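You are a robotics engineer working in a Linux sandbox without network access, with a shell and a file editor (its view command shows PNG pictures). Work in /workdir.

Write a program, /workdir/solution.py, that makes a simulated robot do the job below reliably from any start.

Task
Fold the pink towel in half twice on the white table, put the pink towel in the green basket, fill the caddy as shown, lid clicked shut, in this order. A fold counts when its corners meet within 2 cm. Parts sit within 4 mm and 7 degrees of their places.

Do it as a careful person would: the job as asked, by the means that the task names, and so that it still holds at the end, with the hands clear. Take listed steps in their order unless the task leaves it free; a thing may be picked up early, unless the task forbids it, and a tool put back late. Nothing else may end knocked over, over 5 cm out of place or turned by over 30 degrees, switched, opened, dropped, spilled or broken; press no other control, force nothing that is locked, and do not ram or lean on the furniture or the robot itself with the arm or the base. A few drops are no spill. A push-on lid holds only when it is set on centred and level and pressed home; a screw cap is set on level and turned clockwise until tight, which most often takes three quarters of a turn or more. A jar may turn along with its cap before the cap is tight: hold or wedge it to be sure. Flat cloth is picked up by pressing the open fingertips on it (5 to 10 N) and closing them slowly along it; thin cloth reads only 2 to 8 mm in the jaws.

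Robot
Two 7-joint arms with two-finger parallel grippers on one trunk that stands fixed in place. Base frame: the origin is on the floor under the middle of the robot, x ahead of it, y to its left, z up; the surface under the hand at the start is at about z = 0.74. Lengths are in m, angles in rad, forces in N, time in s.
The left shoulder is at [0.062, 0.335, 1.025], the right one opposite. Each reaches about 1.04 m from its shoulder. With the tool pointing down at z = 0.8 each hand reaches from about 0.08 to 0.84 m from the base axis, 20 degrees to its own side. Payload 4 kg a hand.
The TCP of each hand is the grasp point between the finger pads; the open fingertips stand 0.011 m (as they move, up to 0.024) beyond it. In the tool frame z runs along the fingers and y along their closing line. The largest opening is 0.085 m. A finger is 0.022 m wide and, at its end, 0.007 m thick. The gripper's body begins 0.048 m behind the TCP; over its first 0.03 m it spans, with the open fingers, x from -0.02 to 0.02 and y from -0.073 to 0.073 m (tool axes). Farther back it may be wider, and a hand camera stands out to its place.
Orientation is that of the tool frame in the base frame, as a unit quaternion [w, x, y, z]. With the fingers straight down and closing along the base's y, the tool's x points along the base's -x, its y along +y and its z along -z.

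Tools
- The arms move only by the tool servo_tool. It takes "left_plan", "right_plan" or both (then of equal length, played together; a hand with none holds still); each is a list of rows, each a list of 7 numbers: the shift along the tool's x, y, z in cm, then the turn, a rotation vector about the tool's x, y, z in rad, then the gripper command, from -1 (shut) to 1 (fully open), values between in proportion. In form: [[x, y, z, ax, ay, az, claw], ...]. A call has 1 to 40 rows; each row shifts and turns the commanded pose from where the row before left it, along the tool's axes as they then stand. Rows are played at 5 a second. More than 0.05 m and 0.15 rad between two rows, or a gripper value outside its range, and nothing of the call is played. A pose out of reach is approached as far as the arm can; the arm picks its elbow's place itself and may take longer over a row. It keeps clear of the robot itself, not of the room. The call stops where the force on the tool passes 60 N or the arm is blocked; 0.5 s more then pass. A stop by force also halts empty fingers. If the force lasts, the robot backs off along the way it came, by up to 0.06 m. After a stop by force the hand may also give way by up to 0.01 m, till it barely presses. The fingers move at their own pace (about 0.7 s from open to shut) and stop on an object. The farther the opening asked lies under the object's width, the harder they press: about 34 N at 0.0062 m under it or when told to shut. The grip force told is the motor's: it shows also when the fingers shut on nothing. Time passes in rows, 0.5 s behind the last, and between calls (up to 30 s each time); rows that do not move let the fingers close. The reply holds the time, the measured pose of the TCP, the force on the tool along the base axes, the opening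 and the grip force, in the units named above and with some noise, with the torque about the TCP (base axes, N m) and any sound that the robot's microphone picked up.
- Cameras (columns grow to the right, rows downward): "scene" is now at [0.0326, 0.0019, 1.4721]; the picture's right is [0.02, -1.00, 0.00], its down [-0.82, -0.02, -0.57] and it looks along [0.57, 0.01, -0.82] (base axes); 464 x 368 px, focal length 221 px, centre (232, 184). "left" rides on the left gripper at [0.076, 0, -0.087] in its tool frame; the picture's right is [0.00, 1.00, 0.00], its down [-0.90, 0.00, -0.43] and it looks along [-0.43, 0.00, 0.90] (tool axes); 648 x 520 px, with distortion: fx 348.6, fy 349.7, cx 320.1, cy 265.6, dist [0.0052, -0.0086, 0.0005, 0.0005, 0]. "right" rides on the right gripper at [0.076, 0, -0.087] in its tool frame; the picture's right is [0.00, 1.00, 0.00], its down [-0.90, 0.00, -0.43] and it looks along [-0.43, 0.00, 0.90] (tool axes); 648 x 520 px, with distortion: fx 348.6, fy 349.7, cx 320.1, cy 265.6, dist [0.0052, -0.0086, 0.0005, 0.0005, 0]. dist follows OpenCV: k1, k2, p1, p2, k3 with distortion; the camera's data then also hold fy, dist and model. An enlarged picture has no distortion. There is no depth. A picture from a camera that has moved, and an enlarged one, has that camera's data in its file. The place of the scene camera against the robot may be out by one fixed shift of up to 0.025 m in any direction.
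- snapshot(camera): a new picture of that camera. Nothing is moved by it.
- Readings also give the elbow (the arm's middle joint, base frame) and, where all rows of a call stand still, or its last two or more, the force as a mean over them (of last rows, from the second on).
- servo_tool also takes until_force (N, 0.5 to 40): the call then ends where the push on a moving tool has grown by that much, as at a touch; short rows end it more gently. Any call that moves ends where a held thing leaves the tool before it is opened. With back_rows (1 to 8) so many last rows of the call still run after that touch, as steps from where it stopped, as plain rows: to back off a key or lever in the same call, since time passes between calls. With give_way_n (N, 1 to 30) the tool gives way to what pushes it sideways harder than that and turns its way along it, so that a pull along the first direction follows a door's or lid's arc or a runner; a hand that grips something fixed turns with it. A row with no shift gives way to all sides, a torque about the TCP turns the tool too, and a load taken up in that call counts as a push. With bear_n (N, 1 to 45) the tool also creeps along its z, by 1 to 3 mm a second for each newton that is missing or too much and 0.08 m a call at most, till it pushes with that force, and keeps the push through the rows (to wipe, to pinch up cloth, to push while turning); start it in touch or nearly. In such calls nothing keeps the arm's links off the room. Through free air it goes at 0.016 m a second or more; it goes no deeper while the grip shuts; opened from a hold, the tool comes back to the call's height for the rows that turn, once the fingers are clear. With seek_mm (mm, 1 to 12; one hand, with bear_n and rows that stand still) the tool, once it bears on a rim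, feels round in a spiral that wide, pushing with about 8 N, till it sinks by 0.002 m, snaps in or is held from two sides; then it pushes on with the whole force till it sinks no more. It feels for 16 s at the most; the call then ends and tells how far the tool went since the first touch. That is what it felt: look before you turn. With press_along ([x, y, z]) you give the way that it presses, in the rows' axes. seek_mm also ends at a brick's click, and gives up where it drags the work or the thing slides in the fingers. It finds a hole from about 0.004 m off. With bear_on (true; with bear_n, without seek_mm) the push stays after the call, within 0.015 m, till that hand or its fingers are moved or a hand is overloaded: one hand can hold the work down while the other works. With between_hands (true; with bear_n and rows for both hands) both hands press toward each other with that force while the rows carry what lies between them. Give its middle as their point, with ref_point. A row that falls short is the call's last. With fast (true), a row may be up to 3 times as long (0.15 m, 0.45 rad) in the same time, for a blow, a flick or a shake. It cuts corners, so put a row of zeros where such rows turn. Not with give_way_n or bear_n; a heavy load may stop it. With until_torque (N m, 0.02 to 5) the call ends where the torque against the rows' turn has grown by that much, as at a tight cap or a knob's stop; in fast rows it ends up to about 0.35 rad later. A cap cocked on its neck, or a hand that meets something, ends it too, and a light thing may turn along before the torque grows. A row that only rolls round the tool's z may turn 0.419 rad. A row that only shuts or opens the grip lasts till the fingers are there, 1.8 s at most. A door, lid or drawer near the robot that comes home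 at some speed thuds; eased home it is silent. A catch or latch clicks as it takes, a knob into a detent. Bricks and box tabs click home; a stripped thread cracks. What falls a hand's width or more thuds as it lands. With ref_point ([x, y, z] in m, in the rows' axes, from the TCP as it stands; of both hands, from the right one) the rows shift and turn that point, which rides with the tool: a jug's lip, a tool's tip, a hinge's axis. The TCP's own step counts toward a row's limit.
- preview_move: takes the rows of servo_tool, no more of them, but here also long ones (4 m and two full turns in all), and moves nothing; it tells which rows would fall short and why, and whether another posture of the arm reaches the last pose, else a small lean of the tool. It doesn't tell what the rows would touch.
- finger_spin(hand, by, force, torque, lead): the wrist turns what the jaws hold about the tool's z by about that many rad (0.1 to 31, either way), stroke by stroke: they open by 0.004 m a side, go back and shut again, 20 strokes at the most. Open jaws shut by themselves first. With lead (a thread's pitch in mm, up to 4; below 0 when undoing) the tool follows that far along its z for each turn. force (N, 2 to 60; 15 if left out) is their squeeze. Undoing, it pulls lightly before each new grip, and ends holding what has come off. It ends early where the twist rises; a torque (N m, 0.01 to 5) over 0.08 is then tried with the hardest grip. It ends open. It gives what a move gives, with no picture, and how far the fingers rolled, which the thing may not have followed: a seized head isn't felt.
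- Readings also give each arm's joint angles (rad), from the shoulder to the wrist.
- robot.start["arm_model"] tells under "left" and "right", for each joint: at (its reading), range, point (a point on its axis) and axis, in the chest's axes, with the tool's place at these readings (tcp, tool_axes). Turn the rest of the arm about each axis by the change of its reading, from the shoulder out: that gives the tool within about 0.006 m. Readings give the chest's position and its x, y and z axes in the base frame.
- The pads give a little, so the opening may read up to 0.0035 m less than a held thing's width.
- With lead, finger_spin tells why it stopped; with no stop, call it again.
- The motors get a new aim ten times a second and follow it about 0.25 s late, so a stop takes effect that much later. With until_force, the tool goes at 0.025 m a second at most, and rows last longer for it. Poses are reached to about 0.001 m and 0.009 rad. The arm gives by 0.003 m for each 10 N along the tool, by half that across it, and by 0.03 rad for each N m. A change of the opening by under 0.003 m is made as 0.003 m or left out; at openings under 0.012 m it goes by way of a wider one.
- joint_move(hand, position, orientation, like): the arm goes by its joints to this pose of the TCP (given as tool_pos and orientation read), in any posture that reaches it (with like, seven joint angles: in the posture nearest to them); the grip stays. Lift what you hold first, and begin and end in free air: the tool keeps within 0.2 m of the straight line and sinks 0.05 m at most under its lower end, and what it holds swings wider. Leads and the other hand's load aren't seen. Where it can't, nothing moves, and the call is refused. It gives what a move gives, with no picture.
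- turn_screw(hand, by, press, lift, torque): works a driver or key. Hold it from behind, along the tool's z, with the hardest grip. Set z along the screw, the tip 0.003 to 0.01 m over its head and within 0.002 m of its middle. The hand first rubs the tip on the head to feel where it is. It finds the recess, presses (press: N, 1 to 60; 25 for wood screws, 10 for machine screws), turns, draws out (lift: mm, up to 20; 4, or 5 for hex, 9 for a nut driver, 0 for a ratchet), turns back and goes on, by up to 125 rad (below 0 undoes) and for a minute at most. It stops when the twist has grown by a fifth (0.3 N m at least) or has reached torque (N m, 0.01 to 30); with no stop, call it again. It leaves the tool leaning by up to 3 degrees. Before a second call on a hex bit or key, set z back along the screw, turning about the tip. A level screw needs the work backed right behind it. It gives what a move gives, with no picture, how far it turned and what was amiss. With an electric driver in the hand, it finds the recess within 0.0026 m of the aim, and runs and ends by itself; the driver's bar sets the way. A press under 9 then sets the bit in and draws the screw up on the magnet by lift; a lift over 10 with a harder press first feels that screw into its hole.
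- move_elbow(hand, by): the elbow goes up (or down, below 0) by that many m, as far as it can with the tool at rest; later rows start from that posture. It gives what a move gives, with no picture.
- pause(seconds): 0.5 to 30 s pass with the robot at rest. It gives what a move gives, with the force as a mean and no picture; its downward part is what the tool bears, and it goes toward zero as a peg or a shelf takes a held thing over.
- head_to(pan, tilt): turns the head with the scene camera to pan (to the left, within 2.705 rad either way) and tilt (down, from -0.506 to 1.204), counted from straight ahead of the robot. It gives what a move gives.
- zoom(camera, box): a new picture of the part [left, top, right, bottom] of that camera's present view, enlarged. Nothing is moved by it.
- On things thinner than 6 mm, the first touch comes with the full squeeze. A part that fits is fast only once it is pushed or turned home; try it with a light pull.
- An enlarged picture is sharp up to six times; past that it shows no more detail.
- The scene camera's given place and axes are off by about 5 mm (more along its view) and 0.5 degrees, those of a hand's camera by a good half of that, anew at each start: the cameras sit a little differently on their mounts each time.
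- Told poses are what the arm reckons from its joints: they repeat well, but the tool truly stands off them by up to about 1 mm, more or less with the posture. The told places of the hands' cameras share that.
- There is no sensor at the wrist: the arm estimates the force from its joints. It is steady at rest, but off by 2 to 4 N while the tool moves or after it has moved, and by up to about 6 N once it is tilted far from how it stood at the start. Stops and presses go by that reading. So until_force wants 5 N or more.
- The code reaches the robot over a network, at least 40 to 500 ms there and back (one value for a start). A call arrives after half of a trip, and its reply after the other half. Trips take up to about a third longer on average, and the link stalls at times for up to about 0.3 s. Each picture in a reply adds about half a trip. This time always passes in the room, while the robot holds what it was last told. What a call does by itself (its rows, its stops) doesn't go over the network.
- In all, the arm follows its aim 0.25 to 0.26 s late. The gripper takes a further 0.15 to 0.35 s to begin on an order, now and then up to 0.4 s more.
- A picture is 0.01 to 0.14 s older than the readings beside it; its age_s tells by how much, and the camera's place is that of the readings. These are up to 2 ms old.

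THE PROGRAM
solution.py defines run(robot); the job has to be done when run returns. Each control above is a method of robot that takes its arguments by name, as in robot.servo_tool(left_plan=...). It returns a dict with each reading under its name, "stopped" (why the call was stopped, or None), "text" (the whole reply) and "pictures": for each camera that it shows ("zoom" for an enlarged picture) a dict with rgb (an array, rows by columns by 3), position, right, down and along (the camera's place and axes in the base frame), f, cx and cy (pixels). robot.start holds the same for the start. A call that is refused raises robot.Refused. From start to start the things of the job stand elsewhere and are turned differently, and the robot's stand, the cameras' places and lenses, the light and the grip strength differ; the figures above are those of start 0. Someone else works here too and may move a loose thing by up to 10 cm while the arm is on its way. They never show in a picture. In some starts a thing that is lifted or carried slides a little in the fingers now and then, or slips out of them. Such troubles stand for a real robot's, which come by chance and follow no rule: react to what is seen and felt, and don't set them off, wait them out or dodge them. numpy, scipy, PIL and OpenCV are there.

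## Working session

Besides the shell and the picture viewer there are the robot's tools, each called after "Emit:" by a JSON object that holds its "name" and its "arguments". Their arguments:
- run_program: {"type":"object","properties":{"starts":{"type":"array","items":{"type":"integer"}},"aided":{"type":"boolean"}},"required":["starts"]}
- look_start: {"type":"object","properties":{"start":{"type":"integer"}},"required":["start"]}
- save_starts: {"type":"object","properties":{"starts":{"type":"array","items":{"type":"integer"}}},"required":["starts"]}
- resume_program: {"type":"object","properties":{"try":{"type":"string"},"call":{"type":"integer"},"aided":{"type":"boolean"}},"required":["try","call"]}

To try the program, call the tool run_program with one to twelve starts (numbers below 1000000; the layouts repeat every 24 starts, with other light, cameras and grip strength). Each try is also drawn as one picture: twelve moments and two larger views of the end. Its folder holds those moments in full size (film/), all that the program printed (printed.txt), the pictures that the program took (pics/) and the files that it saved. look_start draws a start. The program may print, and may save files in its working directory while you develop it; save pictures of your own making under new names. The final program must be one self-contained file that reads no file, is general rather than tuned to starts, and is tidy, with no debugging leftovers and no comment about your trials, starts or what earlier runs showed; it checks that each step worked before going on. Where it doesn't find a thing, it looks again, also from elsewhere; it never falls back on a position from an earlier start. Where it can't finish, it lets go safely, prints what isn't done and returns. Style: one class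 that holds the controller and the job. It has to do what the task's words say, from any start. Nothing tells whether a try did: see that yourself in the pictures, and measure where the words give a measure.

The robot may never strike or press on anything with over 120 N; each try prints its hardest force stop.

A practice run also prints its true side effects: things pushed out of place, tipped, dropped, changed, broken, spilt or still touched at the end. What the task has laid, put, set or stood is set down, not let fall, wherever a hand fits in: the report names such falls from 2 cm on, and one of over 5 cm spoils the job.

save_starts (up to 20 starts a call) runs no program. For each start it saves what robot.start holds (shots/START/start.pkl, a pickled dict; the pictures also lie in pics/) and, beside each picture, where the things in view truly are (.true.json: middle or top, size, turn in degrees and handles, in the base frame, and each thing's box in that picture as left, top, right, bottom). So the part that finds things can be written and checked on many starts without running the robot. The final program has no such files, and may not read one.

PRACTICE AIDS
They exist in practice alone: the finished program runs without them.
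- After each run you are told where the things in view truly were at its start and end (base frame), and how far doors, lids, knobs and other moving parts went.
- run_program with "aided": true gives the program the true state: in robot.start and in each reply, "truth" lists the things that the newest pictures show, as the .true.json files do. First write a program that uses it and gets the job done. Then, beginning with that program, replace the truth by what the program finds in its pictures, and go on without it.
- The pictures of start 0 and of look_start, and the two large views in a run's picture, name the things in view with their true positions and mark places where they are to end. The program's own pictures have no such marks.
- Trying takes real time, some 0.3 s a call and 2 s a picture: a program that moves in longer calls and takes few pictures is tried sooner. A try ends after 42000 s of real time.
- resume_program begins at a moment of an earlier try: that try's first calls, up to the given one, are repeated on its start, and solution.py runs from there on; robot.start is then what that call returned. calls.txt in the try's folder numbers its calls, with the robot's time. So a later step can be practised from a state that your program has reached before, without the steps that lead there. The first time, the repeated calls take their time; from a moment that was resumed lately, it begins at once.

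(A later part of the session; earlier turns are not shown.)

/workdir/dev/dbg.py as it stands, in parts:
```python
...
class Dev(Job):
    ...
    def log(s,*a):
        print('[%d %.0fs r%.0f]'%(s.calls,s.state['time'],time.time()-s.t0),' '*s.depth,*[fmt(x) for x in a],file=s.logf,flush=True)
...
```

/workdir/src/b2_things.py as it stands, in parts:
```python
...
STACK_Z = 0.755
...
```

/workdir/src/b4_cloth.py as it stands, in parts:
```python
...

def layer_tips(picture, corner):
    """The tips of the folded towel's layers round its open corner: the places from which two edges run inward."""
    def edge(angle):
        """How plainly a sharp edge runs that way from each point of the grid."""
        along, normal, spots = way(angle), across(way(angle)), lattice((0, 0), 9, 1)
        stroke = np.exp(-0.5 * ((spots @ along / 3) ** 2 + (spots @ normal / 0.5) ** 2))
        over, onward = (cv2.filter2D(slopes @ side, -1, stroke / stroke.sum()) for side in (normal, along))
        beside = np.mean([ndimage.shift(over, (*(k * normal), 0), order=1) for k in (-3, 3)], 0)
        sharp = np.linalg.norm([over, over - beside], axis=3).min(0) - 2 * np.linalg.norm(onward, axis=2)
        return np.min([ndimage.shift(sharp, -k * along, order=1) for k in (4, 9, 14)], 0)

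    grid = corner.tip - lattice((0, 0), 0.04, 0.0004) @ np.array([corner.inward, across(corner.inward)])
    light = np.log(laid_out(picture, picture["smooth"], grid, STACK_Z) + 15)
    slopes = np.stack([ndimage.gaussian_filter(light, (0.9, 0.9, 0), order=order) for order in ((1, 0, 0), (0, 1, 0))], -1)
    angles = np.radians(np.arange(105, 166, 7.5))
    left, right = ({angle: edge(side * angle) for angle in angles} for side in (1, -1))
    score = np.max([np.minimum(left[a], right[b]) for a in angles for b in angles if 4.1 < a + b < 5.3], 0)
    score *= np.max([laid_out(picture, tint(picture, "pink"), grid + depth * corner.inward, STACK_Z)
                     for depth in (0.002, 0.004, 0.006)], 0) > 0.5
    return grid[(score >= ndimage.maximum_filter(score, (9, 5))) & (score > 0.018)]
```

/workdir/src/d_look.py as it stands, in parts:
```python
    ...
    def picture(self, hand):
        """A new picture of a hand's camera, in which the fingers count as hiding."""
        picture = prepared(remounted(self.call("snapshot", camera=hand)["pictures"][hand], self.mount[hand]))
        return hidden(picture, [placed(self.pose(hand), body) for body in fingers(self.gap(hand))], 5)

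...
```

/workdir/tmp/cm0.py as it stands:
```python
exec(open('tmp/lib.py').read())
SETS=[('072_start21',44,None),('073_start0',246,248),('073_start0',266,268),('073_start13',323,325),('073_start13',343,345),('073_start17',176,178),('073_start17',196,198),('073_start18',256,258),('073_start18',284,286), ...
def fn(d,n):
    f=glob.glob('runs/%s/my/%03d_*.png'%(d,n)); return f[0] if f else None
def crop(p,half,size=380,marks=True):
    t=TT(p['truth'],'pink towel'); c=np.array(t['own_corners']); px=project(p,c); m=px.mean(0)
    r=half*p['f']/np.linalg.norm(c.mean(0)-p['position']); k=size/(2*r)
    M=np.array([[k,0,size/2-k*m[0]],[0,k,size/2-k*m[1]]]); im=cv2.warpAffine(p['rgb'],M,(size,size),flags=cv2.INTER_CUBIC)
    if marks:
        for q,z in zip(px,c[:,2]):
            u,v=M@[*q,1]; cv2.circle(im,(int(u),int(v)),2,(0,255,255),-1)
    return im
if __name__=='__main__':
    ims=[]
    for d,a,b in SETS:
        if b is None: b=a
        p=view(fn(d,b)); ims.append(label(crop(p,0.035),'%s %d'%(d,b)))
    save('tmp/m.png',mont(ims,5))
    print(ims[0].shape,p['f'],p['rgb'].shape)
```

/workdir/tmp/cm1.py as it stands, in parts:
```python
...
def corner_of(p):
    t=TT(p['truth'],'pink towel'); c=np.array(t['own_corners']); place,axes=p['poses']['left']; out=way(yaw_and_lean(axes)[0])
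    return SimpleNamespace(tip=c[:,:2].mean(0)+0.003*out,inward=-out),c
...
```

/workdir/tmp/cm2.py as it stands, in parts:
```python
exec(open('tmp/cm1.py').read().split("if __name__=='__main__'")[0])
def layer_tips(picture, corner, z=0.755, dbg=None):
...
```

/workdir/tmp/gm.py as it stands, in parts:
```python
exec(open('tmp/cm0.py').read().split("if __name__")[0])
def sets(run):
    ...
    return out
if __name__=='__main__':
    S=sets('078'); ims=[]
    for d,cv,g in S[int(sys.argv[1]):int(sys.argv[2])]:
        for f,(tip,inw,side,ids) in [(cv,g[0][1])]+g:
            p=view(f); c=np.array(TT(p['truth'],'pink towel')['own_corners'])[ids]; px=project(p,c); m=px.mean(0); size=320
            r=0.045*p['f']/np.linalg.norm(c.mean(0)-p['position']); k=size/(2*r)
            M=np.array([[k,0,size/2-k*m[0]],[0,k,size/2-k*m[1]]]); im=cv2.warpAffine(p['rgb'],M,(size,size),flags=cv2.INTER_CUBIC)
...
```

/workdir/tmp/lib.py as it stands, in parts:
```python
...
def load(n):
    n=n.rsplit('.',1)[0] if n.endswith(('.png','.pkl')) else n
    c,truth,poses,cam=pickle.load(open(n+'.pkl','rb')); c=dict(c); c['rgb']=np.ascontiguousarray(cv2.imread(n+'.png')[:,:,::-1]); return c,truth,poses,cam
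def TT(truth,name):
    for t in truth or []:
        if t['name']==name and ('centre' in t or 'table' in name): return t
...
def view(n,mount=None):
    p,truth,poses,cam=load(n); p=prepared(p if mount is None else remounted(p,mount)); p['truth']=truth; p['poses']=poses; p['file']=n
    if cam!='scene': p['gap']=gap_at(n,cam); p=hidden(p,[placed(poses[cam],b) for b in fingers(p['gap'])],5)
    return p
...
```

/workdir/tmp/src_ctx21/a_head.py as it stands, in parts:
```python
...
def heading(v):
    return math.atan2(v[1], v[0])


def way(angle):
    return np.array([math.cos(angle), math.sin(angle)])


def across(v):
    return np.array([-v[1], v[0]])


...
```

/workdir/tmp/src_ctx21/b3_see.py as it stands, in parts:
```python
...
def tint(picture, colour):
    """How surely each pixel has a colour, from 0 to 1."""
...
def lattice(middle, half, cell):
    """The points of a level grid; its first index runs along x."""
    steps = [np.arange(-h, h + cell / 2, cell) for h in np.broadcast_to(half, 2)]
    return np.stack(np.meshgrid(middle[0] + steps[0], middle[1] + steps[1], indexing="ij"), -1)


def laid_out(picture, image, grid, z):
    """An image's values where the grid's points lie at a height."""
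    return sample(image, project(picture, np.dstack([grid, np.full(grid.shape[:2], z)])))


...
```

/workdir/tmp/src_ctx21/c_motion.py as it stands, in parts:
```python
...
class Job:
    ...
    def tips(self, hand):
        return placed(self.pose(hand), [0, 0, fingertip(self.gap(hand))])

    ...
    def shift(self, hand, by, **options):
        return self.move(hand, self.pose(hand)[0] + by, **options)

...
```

```bash
cd /workdir && cat tmp/cm1.py | head -20 && cat > tmp/gm2.py <<'E'
exec(open('tmp/gm.py').read().split("if __name__=='__main__':\n    S")[0])
exec(open('tmp/cm1.py').read().split("exec(")[1].split("\n",1)[1].split("def layer")[0].split("if __name__")[0])
def score_map(picture, corner):
    def edge(angle):
        along, normal, spots = way(angle), across(way(angle)), lattice((0, 0), 9, 1)
        stroke = np.exp(-0.5 * ((spots @ along / 3) ** 2 + (spots @ normal / 0.5) ** 2))
        over, onward = (cv2.filter2D(slopes @ side, -1, stroke / stroke.sum()) for side in (normal, along))
        beside = np.mean([ndimage.shift(over, (*(k * normal), 0), order=1) for k in (-3, 3)], 0)
        sharp = np.linalg.norm([over, over - beside], axis=3).min(0) - 2 * np.linalg.norm(onward, axis=2)
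        return np.min([ndimage.shift(sharp, -k * along, order=1) for k in (4, 9, 14)], 0)
    grid = corner.tip + 0.02*corner.inward - lattice((0, 0), 0.05, 0.0004) @ np.array([corner.inward, across(corner.inward)])
    light = np.log(laid_out(picture, picture["smooth"], grid, STACK_Z) + 15)
    slopes = np.stack([ndimage.gaussian_filter(light, (0.9, 0.9, 0), order=order) for order in ((1, 0, 0), (0, 1, 0))], -1)
    angles = np.radians(np.arange(105, 166, 7.5))
    left, right = ({angle: edge(side * angle) for angle in angles} for side in (1, -1))
    score = np.max([np.minimum(left[a], right[b]) for a in angles for b in angles if 4.1 < a + b < 5.3], 0)
    score *= np.max([laid_out(picture, tint(picture, "pink"), grid + depth * corner.inward, STACK_Z) for depth in (0.002, 0.004, 0.006)], 0) > 0.5
    score *= ndimage.minimum_filter(laid_out(picture, picture["open"], grid, STACK_Z),9)>0.99
    k=(score >= ndimage.maximum_filter(score, (9, 5))) & (score > 0.008)
    return grid[k],score[k]
if __name__=='__main__':
    D=[]
    for d,cv,g in sets('078'):
        V=[]
        for f,(tip,inw,side,ids) in g:
            p=view(f); c=np.array(TT(p['truth'],'pink towel')['own_corners'])[ids]; t,s=score_map(p,SimpleNamespace(tip=tip,inward=inw)); V.append((side,np.array(p['position']),t,s))
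        D.append((d[5:]+' '+cv[-19:-16],c,tip,V))
    for d,a,b in SETS[1:]:
        p=view(fn(d,b)); corner,c=corner_of(p); t,s=score_map(p,corner); D.append((d+' %d'%b,c,corner.tip,[(heading(np.array(p['position'])[:2]-corner.tip),np.array(p['position']),t,s)]))
    pickle.dump(D,open('tmp/tips.pk','wb'))
E
time python3 tmp/gm2.py && cat > tmp/gm3.py <<'E'
exec(open('tmp/lib.py').read())
D=pickle.load(open('tmp/tips.pk','rb'))
for name,c,tip,V in D:
    sp=max(math.dist(a[:2],b[:2]) for a in c for b in c)
    print(name,'true %.0f'%(1000*sp))
    for side,cam,t,s in V:
        R=np.array([across(way(side)),-way(side)]).T
        ap=cam[:2]+(c[:,:2]-cam[:2])*((cam[2]-STACK_Z)/(cam[2]-c[:,2]))[:,None]
        q=(t-tip)@R*1000; o=np.argsort(q[:,1])
        print('   true',' '.join('(%.0f %.0f)'%tuple(x) for x in (ap-tip)@R*1000),'| seen',' '.join('(%.0f %.0f:%d)'%(*q[i],1000*s[i]) for i in o if s[i]>0.012))
E
python3 tmp/gm3.py
```

```text
exec(open('tmp/cm0.py').read().split("if __name__")[0])
CELL=0.0004
def tips_map(picture, corner, z=0.755):
    out=-corner.inward
    flat=lattice((0,0),0.036,CELL)
    grid=corner.tip+flat@np.array([out,across(out)])
    light=np.log(laid_out(picture,cv2.GaussianBlur(picture['rgb'].astype(np.float32),(0,0),1.0),grid,z)+15)
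    slopes=[ndimage.gaussian_filter(light,(1,1,0),order=o) for o in ((1,0,0),(0,1,0))]
    def ray(angle):
        d=way(angle); n=across(d)
        kernel=np.zeros((17,17),np.float32); cv2.line(kernel,*(tuple(np.int32(np.round(16*(8+k*3.5*d[::-1])))) for k in (-1,1)),1.0,1,cv2.LINE_AA,4)
        k=np.exp(-0.5*((lattice((0,0),8,1)@d/2.5)**2+(lattice((0,0),8,1)@n/0.5)**2)); k/=k.sum()
        f=lambda v:np.linalg.norm(cv2.filter2D(v[0]*slopes[0]+v[1]*slopes[1],-1,k),axis=2)
        e=f(n)-2*f(d)
        return np.min([ndimage.shift(e,-r*d,order=1) for r in (4,8,12)],0)
    A=np.radians(np.arange(105,166,7.5))
    L=np.array([ray(a) for a in A]); R=np.array([ray(-a) for a in A])
    best=np.zeros(light.shape[:2])
    for i,a in enumerate(A):
        for j,b in enumerate(A):
078_start12 164 true 38
   true (-1 4) (22 38) (8 30) (11 -5) | seen (8 -8:19) (7 -4:41) (6 -1:140) (-5 5:59) (-6 8:164) (19 43:43)
   true (-7 3) (10 43) (-7 30) (7 -2) | seen (3 -1:78) (-10 3:138) (-12 6:112) (6 49:75)
   true (-11 -0) (-3 45) (-22 26) (3 0) | seen (1 -2:16) (-15 0:194) (-1 1:81) (-2 4:38) (-30 11:14) (-8 44:16) (-7 49:77)
   true (-14 -5) (-16 41) (-34 16) (-2 0) | seen (-14 -9:20) (-18 -4:199) (-3 -1:37) (-7 0:75) (-34 1:18) (-6 4:73) (-18 38:33) (-21 38:23) (-20 40:16) (-20 46:119)
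078_start16 160 true 52
   true (2 1) (27 17) (-20 24) (4 -6) | seen (2 -10:101) (1 -2:12) (1 1:13) (-23 21:36)
   true (-0 1) (20 25) (-30 14) (3 -6) | seen (1 -10:111) (2 -7:24) (-33 10:54)
   true (-2 -0) (11 31) (-37 2) (1 -6) | seen (-1 -10:98) (-1 -6:14) (-3 -4:12) (-39 -2:72) (-4 0:17) (-39 3:12)
   true (-4 -1) (0 33) (-40 -12) (-2 -6) | seen (-42 -16:83) (-3 -10:72) (-6 -4:21) (-1 34:22)
078_start19 167 true 38
   true (6 -4) (38 17) (18 22) (4 -10) | seen (7 -10:62) (8 -6:15) (8 -2:108) (38 15:48) (41 22:24)
   true (4 -2) (30 29) (5 26) (3 -8) | seen (6 -8:43) (6 -1:59) (31 27:73) (34 34:31)
   true (3 -1) (19 38) (-9 25) (1 -8) | seen (3 -7:85) (4 -3:26) (5 -1:30) (5 2:49) (20 35:98) (23 42:80)
   true (0 -0) (6 42) (-22 20) (-1 -8) | seen (1 -8:81) (1 -2:48) (2 -1:49) (2 3:38) (7 39:77) (7 41:66) (8 47:39)
078_start2 170 true 32
   true (1 -3) (18 38) (15 10) (-5 -7) | seen (-2 -9:56) (-3 -6:34) (3 -2:27) (22 34:36) (20 39:31)
   true (1 -3) (6 43) (7 13) (-7 -9) | seen (-4 -12:72) (-5 -10:31) (3 -6:79) (2 -3:15) (11 38:13) (9 38:17) (8 40:17) (-43 42:12) (9 45:37)
   true (-0 -2) (-6 42) (-3 14) (-8 -11) | seen (-5 -15:71) (3 -7:104) (-3 37:43) (-3 44:38)
   true (-1 -3) (-18 38) (-12 11) (-8 -14) | seen (-5 -18:133) (3 -7:40) (-15 32:15) (-14 34:17)
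078_start2 213 true 34
   true (-2 33) (22 89) (2 35) (-8 30) | seen (-7 29:85) (-1 32:46) (-10 35:134) (-3 40:23) (-12 62:15)
   true (-4 32) (6 94) (-12 33) (-12 27) | seen (-10 25:130) (-13 29:82) (-1 32:222) (-3 35:15) (-3 38:41) (30 52:63)
   true (-5 31) (-10 93) (-24 27) (-15 22) | seen (-13 21:149) (-16 23:16) (-16 26:56) (-2 31:198) (-35 32:21) (-40 36:46) (-4 36:81) (-15 40:21)
   true (-5 29) (-25 87) (-33 17) (-15 17) | seen (-14 17:130) (-16 20:101) (-3 29:199) (-4 35:33) (-11 73:41)
078_start23 177 true 49
   true (-3 -4) (21 23) (37 12) (-3 1) | seen (-2 -10:151) (-2 -5:60) (-8 9:13) (22 18:15)
   true (-3 -5) (12 29) (26 23) (-7 -1) | seen (-3 -11:157) (-4 -8:15) (-3 -6:14) (12 24:14) (13 27:31)
   true (-4 -6) (2 31) (12 30) (-11 -4) | seen (-3 -12:153) (2 30:36)
   true (-4 -8) (-9 30) (-4 31) (-13 -9) | seen (-2 -13:84) (-7 28:15)
078_start23 220 true 48
   true (1 8) (16 64) (13 41) (3 22) | seen (4 7:136) (2 11:119)
   true (-0 8) (4 67) (-5 43) (-4 22) | seen (2 7:191) (0 11:77) (4 65:12) (34 65:28)
   true (-2 8) (-9 66) (-21 38) (-11 19) | seen (1 7:121) (-1 10:60) (-8 65:64) (9 71:21)
   true (-3 7) (-21 61) (-36 28) (-16 14) | seen (-0 7:65) (-1 10:83) (-20 60:45)
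078_start3 183 true 39
   true (6 8) (-18 38) (16 -1) (1 -11) | seen (-3 -12:123) (12 -2:49) (0 6:64) (-9 25:12) (-11 27:14) (-22 36:29)
   true (6 10) (-27 30) (11 3) (0 -11) | seen (-3 -12:76) (9 2:34) (2 5:31) (0 6:12) (-1 6:16) (-0 9:73) (-19 23:21)
   true (4 13) (-33 21) (6 5) (1 -12) | seen (-3 -13:62) (-1 11:12) (-36 13:43)
   true (2 15) (-36 10) (0 5) (1 -13) | seen (-3 -15:55) (-38 4:36) (-2 8:18) (-0 9:13) (-2 14:32)
078_start4 171 true 43
   true (1 -7) (23 23) (-6 32) (-10 22) | seen (0 -6:73) (0 -3:34)
   true (-0 -8) (13 29) (-20 26) (-20 16) | seen (-1 -6:84) (11 30:26)
   true (-1 -9) (1 31) (-32 16) (-28 7) | seen (-3 -7:82) (-3 -3:28) (-1 33:74)
   true (-3 -9) (-11 29) (-40 3) (-33 -4) | seen (-5 -8:81) (-6 -4:36) (-13 31:32) (-13 37:37)
078_start4 206 true 44
   true (3 -1) (20 40) (6 39) (-5 31) | seen (7 -7:14) (4 -0:145) (-0 16:14) (21 38:39) (24 42:80)
   true (-0 -1) (7 44) (-11 39) (-18 27) | seen (1 -1:108) (-8 14:16) (8 44:148) (10 48:82)
   true (-3 -1) (-7 44) (-26 32) (-29 18) | seen (2 -4:23) (-2 -3:126) (-2 0:134) (-14 10:13) (-7 42:95) (-7 44:169)
   true (-5 -3) (-20 40) (-39 21) (-37 6) | seen (-1 -5:27) (-5 -4:103) (-4 -1:143) (-18 4:12) (-20 39:77)
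078_start5 241 true 48
   true (-17 28) (12 35) (-21 28) (9 -3) | seen (11 -8:87) (-0 19:43) (-13 19:152) (-17 19:42) (-15 24:104) (15 28:12) (13 31:53)
   true (-26 21) (0 38) (-34 18) (6 -1) | seen (8 -9:113) (-22 12:100) (-24 14:59) (3 29:27) (2 30:36) (2 33:40)
   true (-32 11) (-12 35) (-42 4) (2 1) | seen (4 -7:126) (4 -4:21) (-38 -4:47) (-37 -4:18) (-28 1:119) (-29 6:37) (-9 26:51) (-9 30:20)
   true (-35 -1) (-23 29) (-46 -11) (-3 0) | seen (-41 -19:77) (-31 -10:138) (0 -8:116) (-31 -6:29) (0 -4:34) (-20 21:15) (-19 24:42)
073_start0 248 true 24
   true (12 -1) (5 -4) (-9 -0) (-8 7) | seen (7 -7:103) (13 -4:86) (-7 -3:74) (-7 6:50)
073_start0 268 true 22
   true (12 19) (5 12) (-5 -1) (-12 23) | seen (-3 -2:143) (7 8:289) (13 14:46) (-8 18:21) (14 21:100) (-11 23:131) (35 59:52)
073_start13 325 true 33
   true (11 -2) (4 -13) (3 1) (-19 16) | seen (5 -14:138) (13 -4:44) (11 -1:20) (-19 13:32) (-18 14:24) (-18 17:46)
073_start13 345 true 28
   true (11 -3) (3 -13) (-1 3) (-14 24) | seen (4 -15:194) (11 -4:37) (12 -2:93) (-15 22:27) (-13 25:93) (43 59:13) (42 59:15) (41 59:17)
073_start17 178 true 28
   true (-7 -7) (-13 9) (13 -7) (6 -8) | seen (6 -13:133) (-5 -11:68) (15 -10:68) (15 -6:61) (-11 5:27) (-12 8:51)
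073_start17 198 true 31
   true (0 -2) (-20 8) (12 2) (8 -4) | seen (9 -8:141) (10 -4:24) (12 -1:44) (14 3:148) (-18 5:196) (-19 8:104)
073_start18 258 true 18
   true (8 -1) (7 -5) (-8 -8) (-8 20) | seen (-8 -7:41) (8 -4:189) (10 -2:41) (10 1:31) (8 3:24) (-6 20:33)
073_start18 286 true 25
   true (11 -1) (6 -5) (-12 -4) (-6 20) | seen (6 -4:90) (-12 -3:76) (-14 -0:65) (-13 2:103) (12 5:189) (-5 21:91) (-7 29:152)
073_start22 141 true 18
   true (-6 -3) (-7 10) (11 2) (2 -3) | seen (5 -5:38) (3 -3:56) (14 -0:78) (-3 8:65)
073_start22 161 true 21
   true (-9 -4) (-6 22) (11 8) (4 1) | seen (-6 -6:59) (-7 -4:116) (-7 -2:140) (7 -2:206) (13 5:41) (14 10:204) (-0 17:24) (-3 20:67) (-3 23:137)
076_start21 74 true 26
   true (-5 -3) (-15 2) (10 -1) (8 -3) | seen (-4 -4:89) (8 -4:78) (10 -0:25) (-13 2:39)
076_start21 101 true 26
   true (-6 -3) (-15 -2) (10 1) (8 -1) | seen (-6 -4:127) (-14 -3:24) (7 -1:75) (9 2:12)
real	1m19.009s
user	1m18.263s
sys	0m0.614s
```

```bash
cd /workdir && python3 - <<'E'
import glob,re
for d in sorted(glob.glob('runs/0[5-7][0-9]_*')):
    try: L=open(d+'/log.txt').read().split('\n')
    except: continue
    for i,l in enumerate(L):
        if 'hang_anew' in l and i+1<len(L) and 'lift_by' in L[i+1]:
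            out=[];prev=[x for x in L[:i] if '## fold' in x or '## basket' in x][-1:]
            for m in L[i+1:]:
                if 'gather' in m: out.append(m.split('gather')[1].strip())
                if 'take_corners' in m: out.append(m.split('bite')[1].split('shift')[0])
                if 'trail' in m: out.append(m.split('true')[1]); break
            print(d[5:],l.split()[0],(prev[0].split('##')[1][:7] if prev else ''),*out)
E
```

```text
054_start0 [216  basket (0.006) ([0.4584 0.2794 0.7688])  (0.04)  (0.0065) ([0.4137 0.2495 0.7443])  (0.02)   [0.026 0.03 0.044 0.22]
054_start10 [163  fold1  (0.0032) ([0.3782 0.0851 0.7501])  (0.04)   [0.046 0.177 0.199 0.34]
054_start10 [235  fold1  (0.0076) ([0.3853 0.0945 0.7558]) (0.008) ([0.3849 0.0945 0.7554]) (0.0064) ([0.3847 0.0951 0.7582])  (0.04)   [0.049 0.197 0.205 0.301]
054_start12 [191  basket (0.0068) ([0.3839 0.2713 0.7632]) (0) ([0.3826 0.2715 0.7665]) (0.0048) ([0.3862 0.2737 0.7634])  (0.044)   [0.069 0.168 0.203 0.313]
054_start21 [133  fold1  (0.0076) ([0.4153 -0.0305 0.7483]) (0.0076) ([0.4159 -0.0286 0.7512]) (0.0076) ([0.4144 -0.0289 0.7523])  (0.04)   [0.045 0.054 0.161 0.205]
054_start3 [175  fold1  (0.0043) ([0.5122 0.3104 0.7478])  (0.04)   [0.024 0.187 0.226 0.33]
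054_start6 [114  fold1  (0.008) ([0.4187 0.0585 0.7498]) (0.008) ([0.4201 0.0574 0.7529]) (0.0084) ([0.4191 0.0573 0.7549])  (0.04)   [0.012 0.049 0.055 0.22]
078_start12 [182  fold2  (0.006) ([0.5593 -0.0707 0.7533])  (0.04)   [0.003 0.03 0.198 0.2]
078_start16 [178  fold2  (0.0033) ([0.6291 -0.0848 0.7536])  (0.04)   [0.02 0.196 0.242 0.367]
078_start19 [185  fold2  (0.004) ([0.5666 -0.018 0.7532])  (0.04)   [0.023 0.038 0.144 0.179]
078_start2 [225  basket (0.0096) ([0.4518 0.3787 0.7553]) (0.008) ([0.4515 0.3772 0.7584]) (0.0084) ([0.4514 0.3766 0.7612])  (0.04)   [0.014 0.035 0.038 0.177]
078_start23 [232  basket (0.0076) ([0.4146 0.4289 0.7537]) (0.0064) ([0.4143 0.428 0.757]) (0.0072) ([0.4156 0.4276 0.7604])  (0.04)   [0.018 0.032 0.199 0.2]
078_start3 [195  fold2  (0.0069) ([0.6182 0.1169 0.7557]) (0.0064) ([0.6183 0.1169 0.7581]) (0.0056) ([0.6192 0.1173 0.7617])  (0.04)   [0.028 0.199 0.219 0.362]
078_start4 [218  basket (0.0076) ([0.5078 0.2971 0.7534]) (0.0071) ([0.5082 0.2975 0.756]) (0.0067) ([0.5081 0.2971 0.7605])  (0.04)   [0.014 0.036 0.153 0.178]
078_start5 [259  fold2  (0.0036) ([0.5601 -0.0036 0.7541])  (0.04)   [0.008 0.196 0.223 0.361]
```

```bash
cd /workdir && grep -n "hang_and_lay" -A6 runs/078_start5/log.txt | head -24 | cut -c1-260; sed -n '/^\[225/,/^\[250/p' runs/078_start2/log.txt | cut -c1-200
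```

```text
53:[70 178s r1302]   hang_and_lay
54-[71 186s r1394]    carry (0.0055 0.004) ([0.5722 0.1505 0.8377] [0.5713 -0.0426 0.834])
55-[72 186s r1400]     TOWEL [0.337 -0.056 0.747] [0.354 0.199 0.75] [0.554 0.167 0.836] [0.558 -0.057 0.855] open 0.74 top 0.857 SPREAD 0.3273
56-[72 186s r1401]    near_corners (<tip=[0.3531 0.2077] inward=[0.6303 -0.7764] angle=1.677 flaw=0.0002668> <tip=[0.3344 -0.0533] inward=[0.6982 0.7159] angle=1.625 flaw=0.0005424>)
57-[73 190s r1450]    carry (0.0055 0.0044) ([0.6359 0.1524 1.101] [0.6369 -0.0439 1.098])
58-[75 197s r1549]     > servo_tool stopped in row 19 (right hand): the arm was blocked; the commanded pose is now the measured one
59-[75 197s r1549]    !! carry RuntimeError('the towel could not be carried: stopped in row 19 (right hand): the arm was blocked; the commanded pose is now the measured one')
60:[75 197s r1549]   !! hang_and_lay RuntimeError('the towel could not be carried: stopped in row 19 (right hand): the arm was blocked; the commanded pose is now the measured one')
61-[75 197s r1549]  !! spread_out RuntimeError('the towel could not be carried: stopped in row 19 (right hand): the arm was blocked; the commanded pose is now the measured one')
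62-[75 197s r1549]  hang_anew
63-[80 212s r1676]   carry (0.0051) ([0.3696 0.2738 1.189])
64-[80 212s r1676]  opposite_corner
65-[81 217s r1719]    carry (0.0051) ([0.4091 0.3049 0.9297])
66-[82 217s r1722]    TOWEL [0.396 0.004 0.749] [0.386 0.161 0.746] [0.408 0.329 0.932] [0.446 0.244 0.743] open 0.43 top 0.948 SPREAD 0.3252
--
94:[118 320s r2514]   hang_and_lay
95-[119 327s r2611]    carry (0.0044 0.004) ([0.5742 0.1582 0.8384] [0.5718 -0.0516 0.8337])
96-[120 327s r2617]     TOWEL [0.561 0.173 0.848] [0.558 -0.066 0.852] [0.322 -0.06 0.743] [0.357 0.179 0.743] open 0.78 top 0.853 SPREAD 0.3338
97-[120 327s r2617]    near_corners (None None)
98:[120 327s r2617]   !! hang_and_lay RuntimeError('the towel does not come to lie flat')
99-[120 327s r2617]  !! spread_out RuntimeError('the towel does not come to lie flat')
100-[120 327s r2617]  hang_anew
101-[125 341s r2744]   carry (0.0044) ([0.3701 0.2726 1.189])
102-[125 341s r2744]  opposite_corner
[225 532s r3494]   TOWEL [0.444 0.368 0.752] [0.456 0.38 0.785] [0.473 0.35 0.775] [0.464 0.348 0.768] open 0.25 top 0.79 SPREAD 0.03448
[225 532s r3494]   ## glance -1.52 true width 28.1 left [0.4756 0.3077 0.8178]
[225 532s r3494]  !! check_corners RuntimeError('its corners do not meet')
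[225 532s r3494]  ## basket gap 0.0853 A [-3 42 -43] A-D [17 -30 -10]=34 B-C [20 -20 16]=28 B-A [-9 -2 -7]=9 C-D [-12 -12 -33]=17 spread 34
[225 532s r3494]  ## measured 13.5 true 34.5
[225 532s r3494]  hang_anew
[225 532s r3494]   lift_by <tip=[0.4784 0.3487] inward=[-0.6821 0.7313]> <> [0.4102 0.4218]
[230 550s r3548]     > servo_tool stopped in row 8 (left hand): the force on the tool changed by as much as was asked; the commanded pose now li
[232 554s r3613]     gather (0.0096) ([0.4518 0.3787 0.7553])
[232 554s r3613]     let_go left
[237 562s r3679]     > servo_tool stopped in row 7 (left hand): the force on the tool changed by as much as was asked; the commanded pose now li
[239 571s r3796]     gather (0.008) ([0.4515 0.3772 0.7584])
[239 571s r3796]     let_go left
[244 579s r3852]     > servo_tool stopped in row 8 (left hand): the force on the tool changed by as much as was asked; the commanded pose now li
[246 587s r3941]     gather (0.0084) ([0.4514 0.3766 0.7612])
[246 587s r3941]    take_corners gaps (0.0084) bite (0.04) shift [-0.0175 -0.0058]
[247 596s r4055]    carry (0.0068) ([0.3939 0.3067 1.19])
[247 596s r4055]  opposite_corner
[249 602s r4133]     > move_elbow left hand out of reach, approached as far as the arm can: row 1
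[249 602s r4133]    carry (0.0068) ([0.4345 0.3344 0.9295])
[250 602s r4135]    TOWEL [0.508 0.318 0.769] [0.432 0.342 0.941] [0.444 0.368 0.933] [0.434 0.369 0.915] open 0.17 top 0.949 SPREAD 0.08987
```

```bash
cd /workdir && cat tmp/sn.py && python3 tmp/sn.py 073 078 2>&1 | cut -c1-230
```

```text
import re,glob,sys,numpy as np,math
np.set_printoptions(precision=0,suppress=True,linewidth=200)
V=lambda s:np.array([float(x) for x in s.split()])
def vs(l): return [V(x) for x in re.findall(r'\[([-\d. e]+)\]',l.split(']',1)[1])]
rows1=[];rows2=[]
for f in sorted(sum((glob.glob('runs/%s_*/log.txt'%r) for r in sys.argv[1:]),[])):
    T=None; stage=0; flat=None; rect=None; par=''
    for l in open(f):
        if 'TOWEL' in l: T=np.array(vs(l)[:4])
        if ' rectangle ([' in l: rect=np.array(vs(l)[:4])
        if '## flat' in l: flat=np.array(vs(l)); stage=1; ids=[int(np.argmin(np.linalg.norm(T-c,axis=1))) for c in flat]
        if '## parity' in l: par=l.split()[-1]
        if 'hang_anew' in l: stage=0
        if 'gather' in l and stage in (1,2):
            p=vs(l); gaps=V(re.search(r'gather \((.*?)\)',l)[1])*1000
            if len(p)==2: pin=np.array(p); R=rect
        if '## fold1' in l and stage==1:
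            A,D,C,B=flat[:,:2]; e=(D-C)/np.linalg.norm(D-C); n=np.array([e[1],-e[0]]); g=vs(l)
            off=[1000*((q[:2]-C)@n+0.168) for q in pin]; ro=[1000*(q[:2]-R.mean(0))@n for q in pin]
            print('F1',f[5:-8].ljust(12),'par',par,'off L %5.1f R %5.1f'%tuple(off),'(from rect %4.1f %4.1f)'%tuple(ro),'-> %3d %3d'%(g[0][1],g[1][1]),'g %3d %3d'%(g[0][0],g[1][0]),'gaps',gaps,'z',(pin[:,2]-.74)*1000,'len %.0f %.0f w %.0f %.0f'%tuple(1000*math.dist(*x) for x in ((A,D),(B,C),(C,D),(A,B))))
            stage=2; half=T[ids]
        if '## fold2' in l and stage==2:
            A,D,C,B=half[:,:2]; e=(R[2]-R[1])/np.linalg.norm(R[2]-R[1]); v=vs(l)
            oo=[1000*(q[:2]-(C+D)/2)@e for q in pin]; oi=[1000*(q[:2]-(A+B)/2)@e for q in pin]; ro=[1000*(q[:2]-R.mean(0))@e for q in pin]
            rows2.append('F2 %s outer L %5.1f R %5.1f inner L %5.1f R %5.1f (rect %4.1f %4.1f) -> C-D %s B-A %s  A-D %s B-C %s gaps %s'%(f[5:-8].ljust(12),*oo,*oi,*ro,v[4][:2],v[3][:2],v[1][:2],v[2][:2],gaps)); stage=0
print('\n'.join(rows2))
F1 073_start0   par 0 off L   2.5 R   1.3 (from rect  3.5  2.3) ->  -8  -4 g  -1  -3 gaps [4. 4.] z [3. 2.] len 324 337 w 259 246
F1 073_start13  par 2 off L  54.9 R  17.3 (from rect 21.9 -15.7) ->  -6  -6 g  -3  -5 gaps [6. 4.] z [3. 3.] len 272 336 w 245 246
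F1 073_start13  par 0 off L   3.8 R   4.3 (from rect  2.6  3.1) ->   9  15 g -12 -14 gaps [6. 4.] z [3. 3.] len 315 336 w 258 235
F1 073_start17  par 2 off L   6.5 R   7.4 (from rect  3.5  4.4) ->  -8   2 g  -6  -8 gaps [4. 6.] z [4. 4.] len 334 335 w 258 248
F1 073_start18  par 0 off L   4.9 R   4.1 (from rect  3.0  2.2) ->  -6  -7 g  -5  -4 gaps [4. 6.] z [3. 4.] len 328 338 w 258 247
F1 073_start22  par 2 off L   1.7 R   4.6 (from rect  1.6  4.5) ->  -3  -3 g  -4  -4 gaps [4. 4.] z [4. 3.] len 331 337 w 260 250
F1 078_start12  par 2 off L  13.9 R   9.9 (from rect 10.8  6.8) ->  33  19 g  -1  -1 gaps [6. 4.] z [7. 8.] len 328 336 w 257 244
F1 078_start16  par 2 off L  11.6 R   6.0 (from rect  9.3  3.7) ->  37   0 g  17  17 gaps [6. 4.] z [8. 6.] len 329 337 w 259 247
F1 078_start19  par 2 off L  13.5 R  11.6 (from rect  9.5  7.5) ->  25  30 g  -8 -10 gaps [4. 5.] z [7. 7.] len 326 337 w 259 245
F1 078_start19  par 1 off L  12.7 R   9.7 (from rect  8.6  5.6) ->  20  19 g   3   3 gaps [7. 5.] z [6. 8.] len 329 334 w 256 242
F1 078_start2   par 2 off L  13.8 R   8.6 (from rect 11.6  6.3) ->  30  25 g  -4  -7 gaps [4. 4.] z [5. 7.] len 328 337 w 259 250
F1 078_start23  par 2 off L  14.9 R  13.4 (from rect 10.5  9.1) ->  28  31 g -11 -14 gaps [4. 5.] z [5. 9.] len 331 335 w 257 244
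F1 078_start3   par 0 off L   9.2 R   5.5 (from rect  8.2  4.4) -> -10  13 g -18 -23 gaps [5. 4.] z [3. 7.] len 321 335 w 256 182
F1 078_start4   par 2 off L  14.7 R   8.6 (from rect 11.3  5.1) ->  31   8 g  -2  -2 gaps [4. 6.] z [7. 7.] len 322 336 w 258 244
F1 078_start5   par 2 off L  12.0 R   5.9 (from rect 12.0  5.9) ->  33  -7 g  18  19 gaps [6. 4.] z [7. 8.] len 324 338 w 259 244
F2 073_start0   outer L  -1.2 R  -0.8 inner L  -3.9 R  -3.4 (rect  2.0  2.5) -> C-D [-4.  2.] B-A [-6. -4.]  A-D [18. 11.] B-C [16.  5.] gaps [ 9. 10.]
F2 073_start13  outer L   1.0 R   0.4 inner L  -3.9 R  -4.5 (rect  3.3  2.7) -> C-D [-9. -6.] B-A [-28. -18.]  A-D [29. 19.] B-C [10.  7.] gaps [10. 11.]
F2 073_start13  outer L   4.5 R   4.0 inner L  -7.2 R  -7.7 (rect  2.5  1.9) -> C-D [15. 16.] B-A [-4. -5.]  A-D [31. 11.] B-C [ 12. -10.] gaps [11. 12.]
F2 073_start17  outer L   4.6 R   5.2 inner L  -2.6 R  -2.0 (rect  3.4  3.9) -> C-D [3. 4.] B-A [-7. -3.]  A-D [25. 13.] B-C [15.  6.] gaps [ 9. 11.]
F2 073_start18  outer L   2.7 R   2.2 inner L  -2.7 R  -3.2 (rect  2.4  1.9) -> C-D [ 0. -3.] B-A [-2.  1.]  A-D [16.  6.] B-C [14. 10.] gaps [9. 9.]
F2 073_start22  outer L   3.8 R   2.4 inner L  -0.5 R  -1.9 (rect  2.6  1.2) -> C-D [ 2. -2.] B-A [-5. -8.]  A-D [15. 10.] B-C [8. 4.] gaps [10. 10.]
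F2 078_start12  outer L   2.9 R   0.4 inner L   3.8 R   1.3 (rect  4.4  1.9) -> C-D [-20.  -5.] B-A [12.  9.]  A-D [  4. -27.] B-C [ 36. -13.] gaps [9. 8.]
F2 078_start16  outer L -11.0 R -13.4 inner L   6.0 R   3.6 (rect  4.4  2.0) -> C-D [-37. -37.] B-A [3. 2.]  A-D [  0. -25.] B-C [40. 14.] gaps [11. 11.]
F2 078_start19  outer L   6.6 R   6.8 inner L   2.2 R   2.4 (rect  4.2  4.3) -> C-D [-29.  -4.] B-A [-1. -1.]  A-D [ -5. -33.] B-C [ 23. -30.] gaps [8. 6.]
F2 078_start19  outer L  -2.3 R  -4.1 inner L   1.9 R   0.1 (rect  3.1  1.2) -> C-D [-51. -14.] B-A [-3. -4.]  A-D [ 13. -10.] B-C [61.  0.] gaps [10.  8.]
F2 078_start2   outer L   3.6 R   4.9 inner L  -1.2 R   0.0 (rect  3.4  4.7) -> C-D [ 5. -3.] B-A [-7. -4.]  A-D [ 19. -26.] B-C [  7. -27.] gaps [9. 9.]
F2 078_start23  outer L   8.4 R   8.8 inner L   0.3 R   0.8 (rect  5.4  5.8) -> C-D [ 6. 19.] B-A [-10.   6.]  A-D [  4. -30.] B-C [-12. -43.] gaps [9. 7.]
F2 078_start3   outer L  16.4 R  18.3 inner L  -3.8 R  -1.9 (rect  2.8  4.8) -> C-D [32. 23.] B-A [ 2. -7.]  A-D [34. 11.] B-C [  4. -19.] gaps [10.  9.]
F2 078_start4   outer L  -1.5 R  -3.8 inner L  -3.1 R  -5.4 (rect  2.8  0.5) -> C-D [-30. -20.] B-A [-33.   1.]  A-D [ 12. -29.] B-C [ 9. -8.] gaps [12.  8.]
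F2 078_start5   outer L  -5.5 R  -3.9 inner L  13.5 R  15.2 (rect  5.0  6.6) -> C-D [-24. -28.] B-A [31. 16.]  A-D [-10. -27.] B-C [45. 17.] gaps [ 9. 12.]
```

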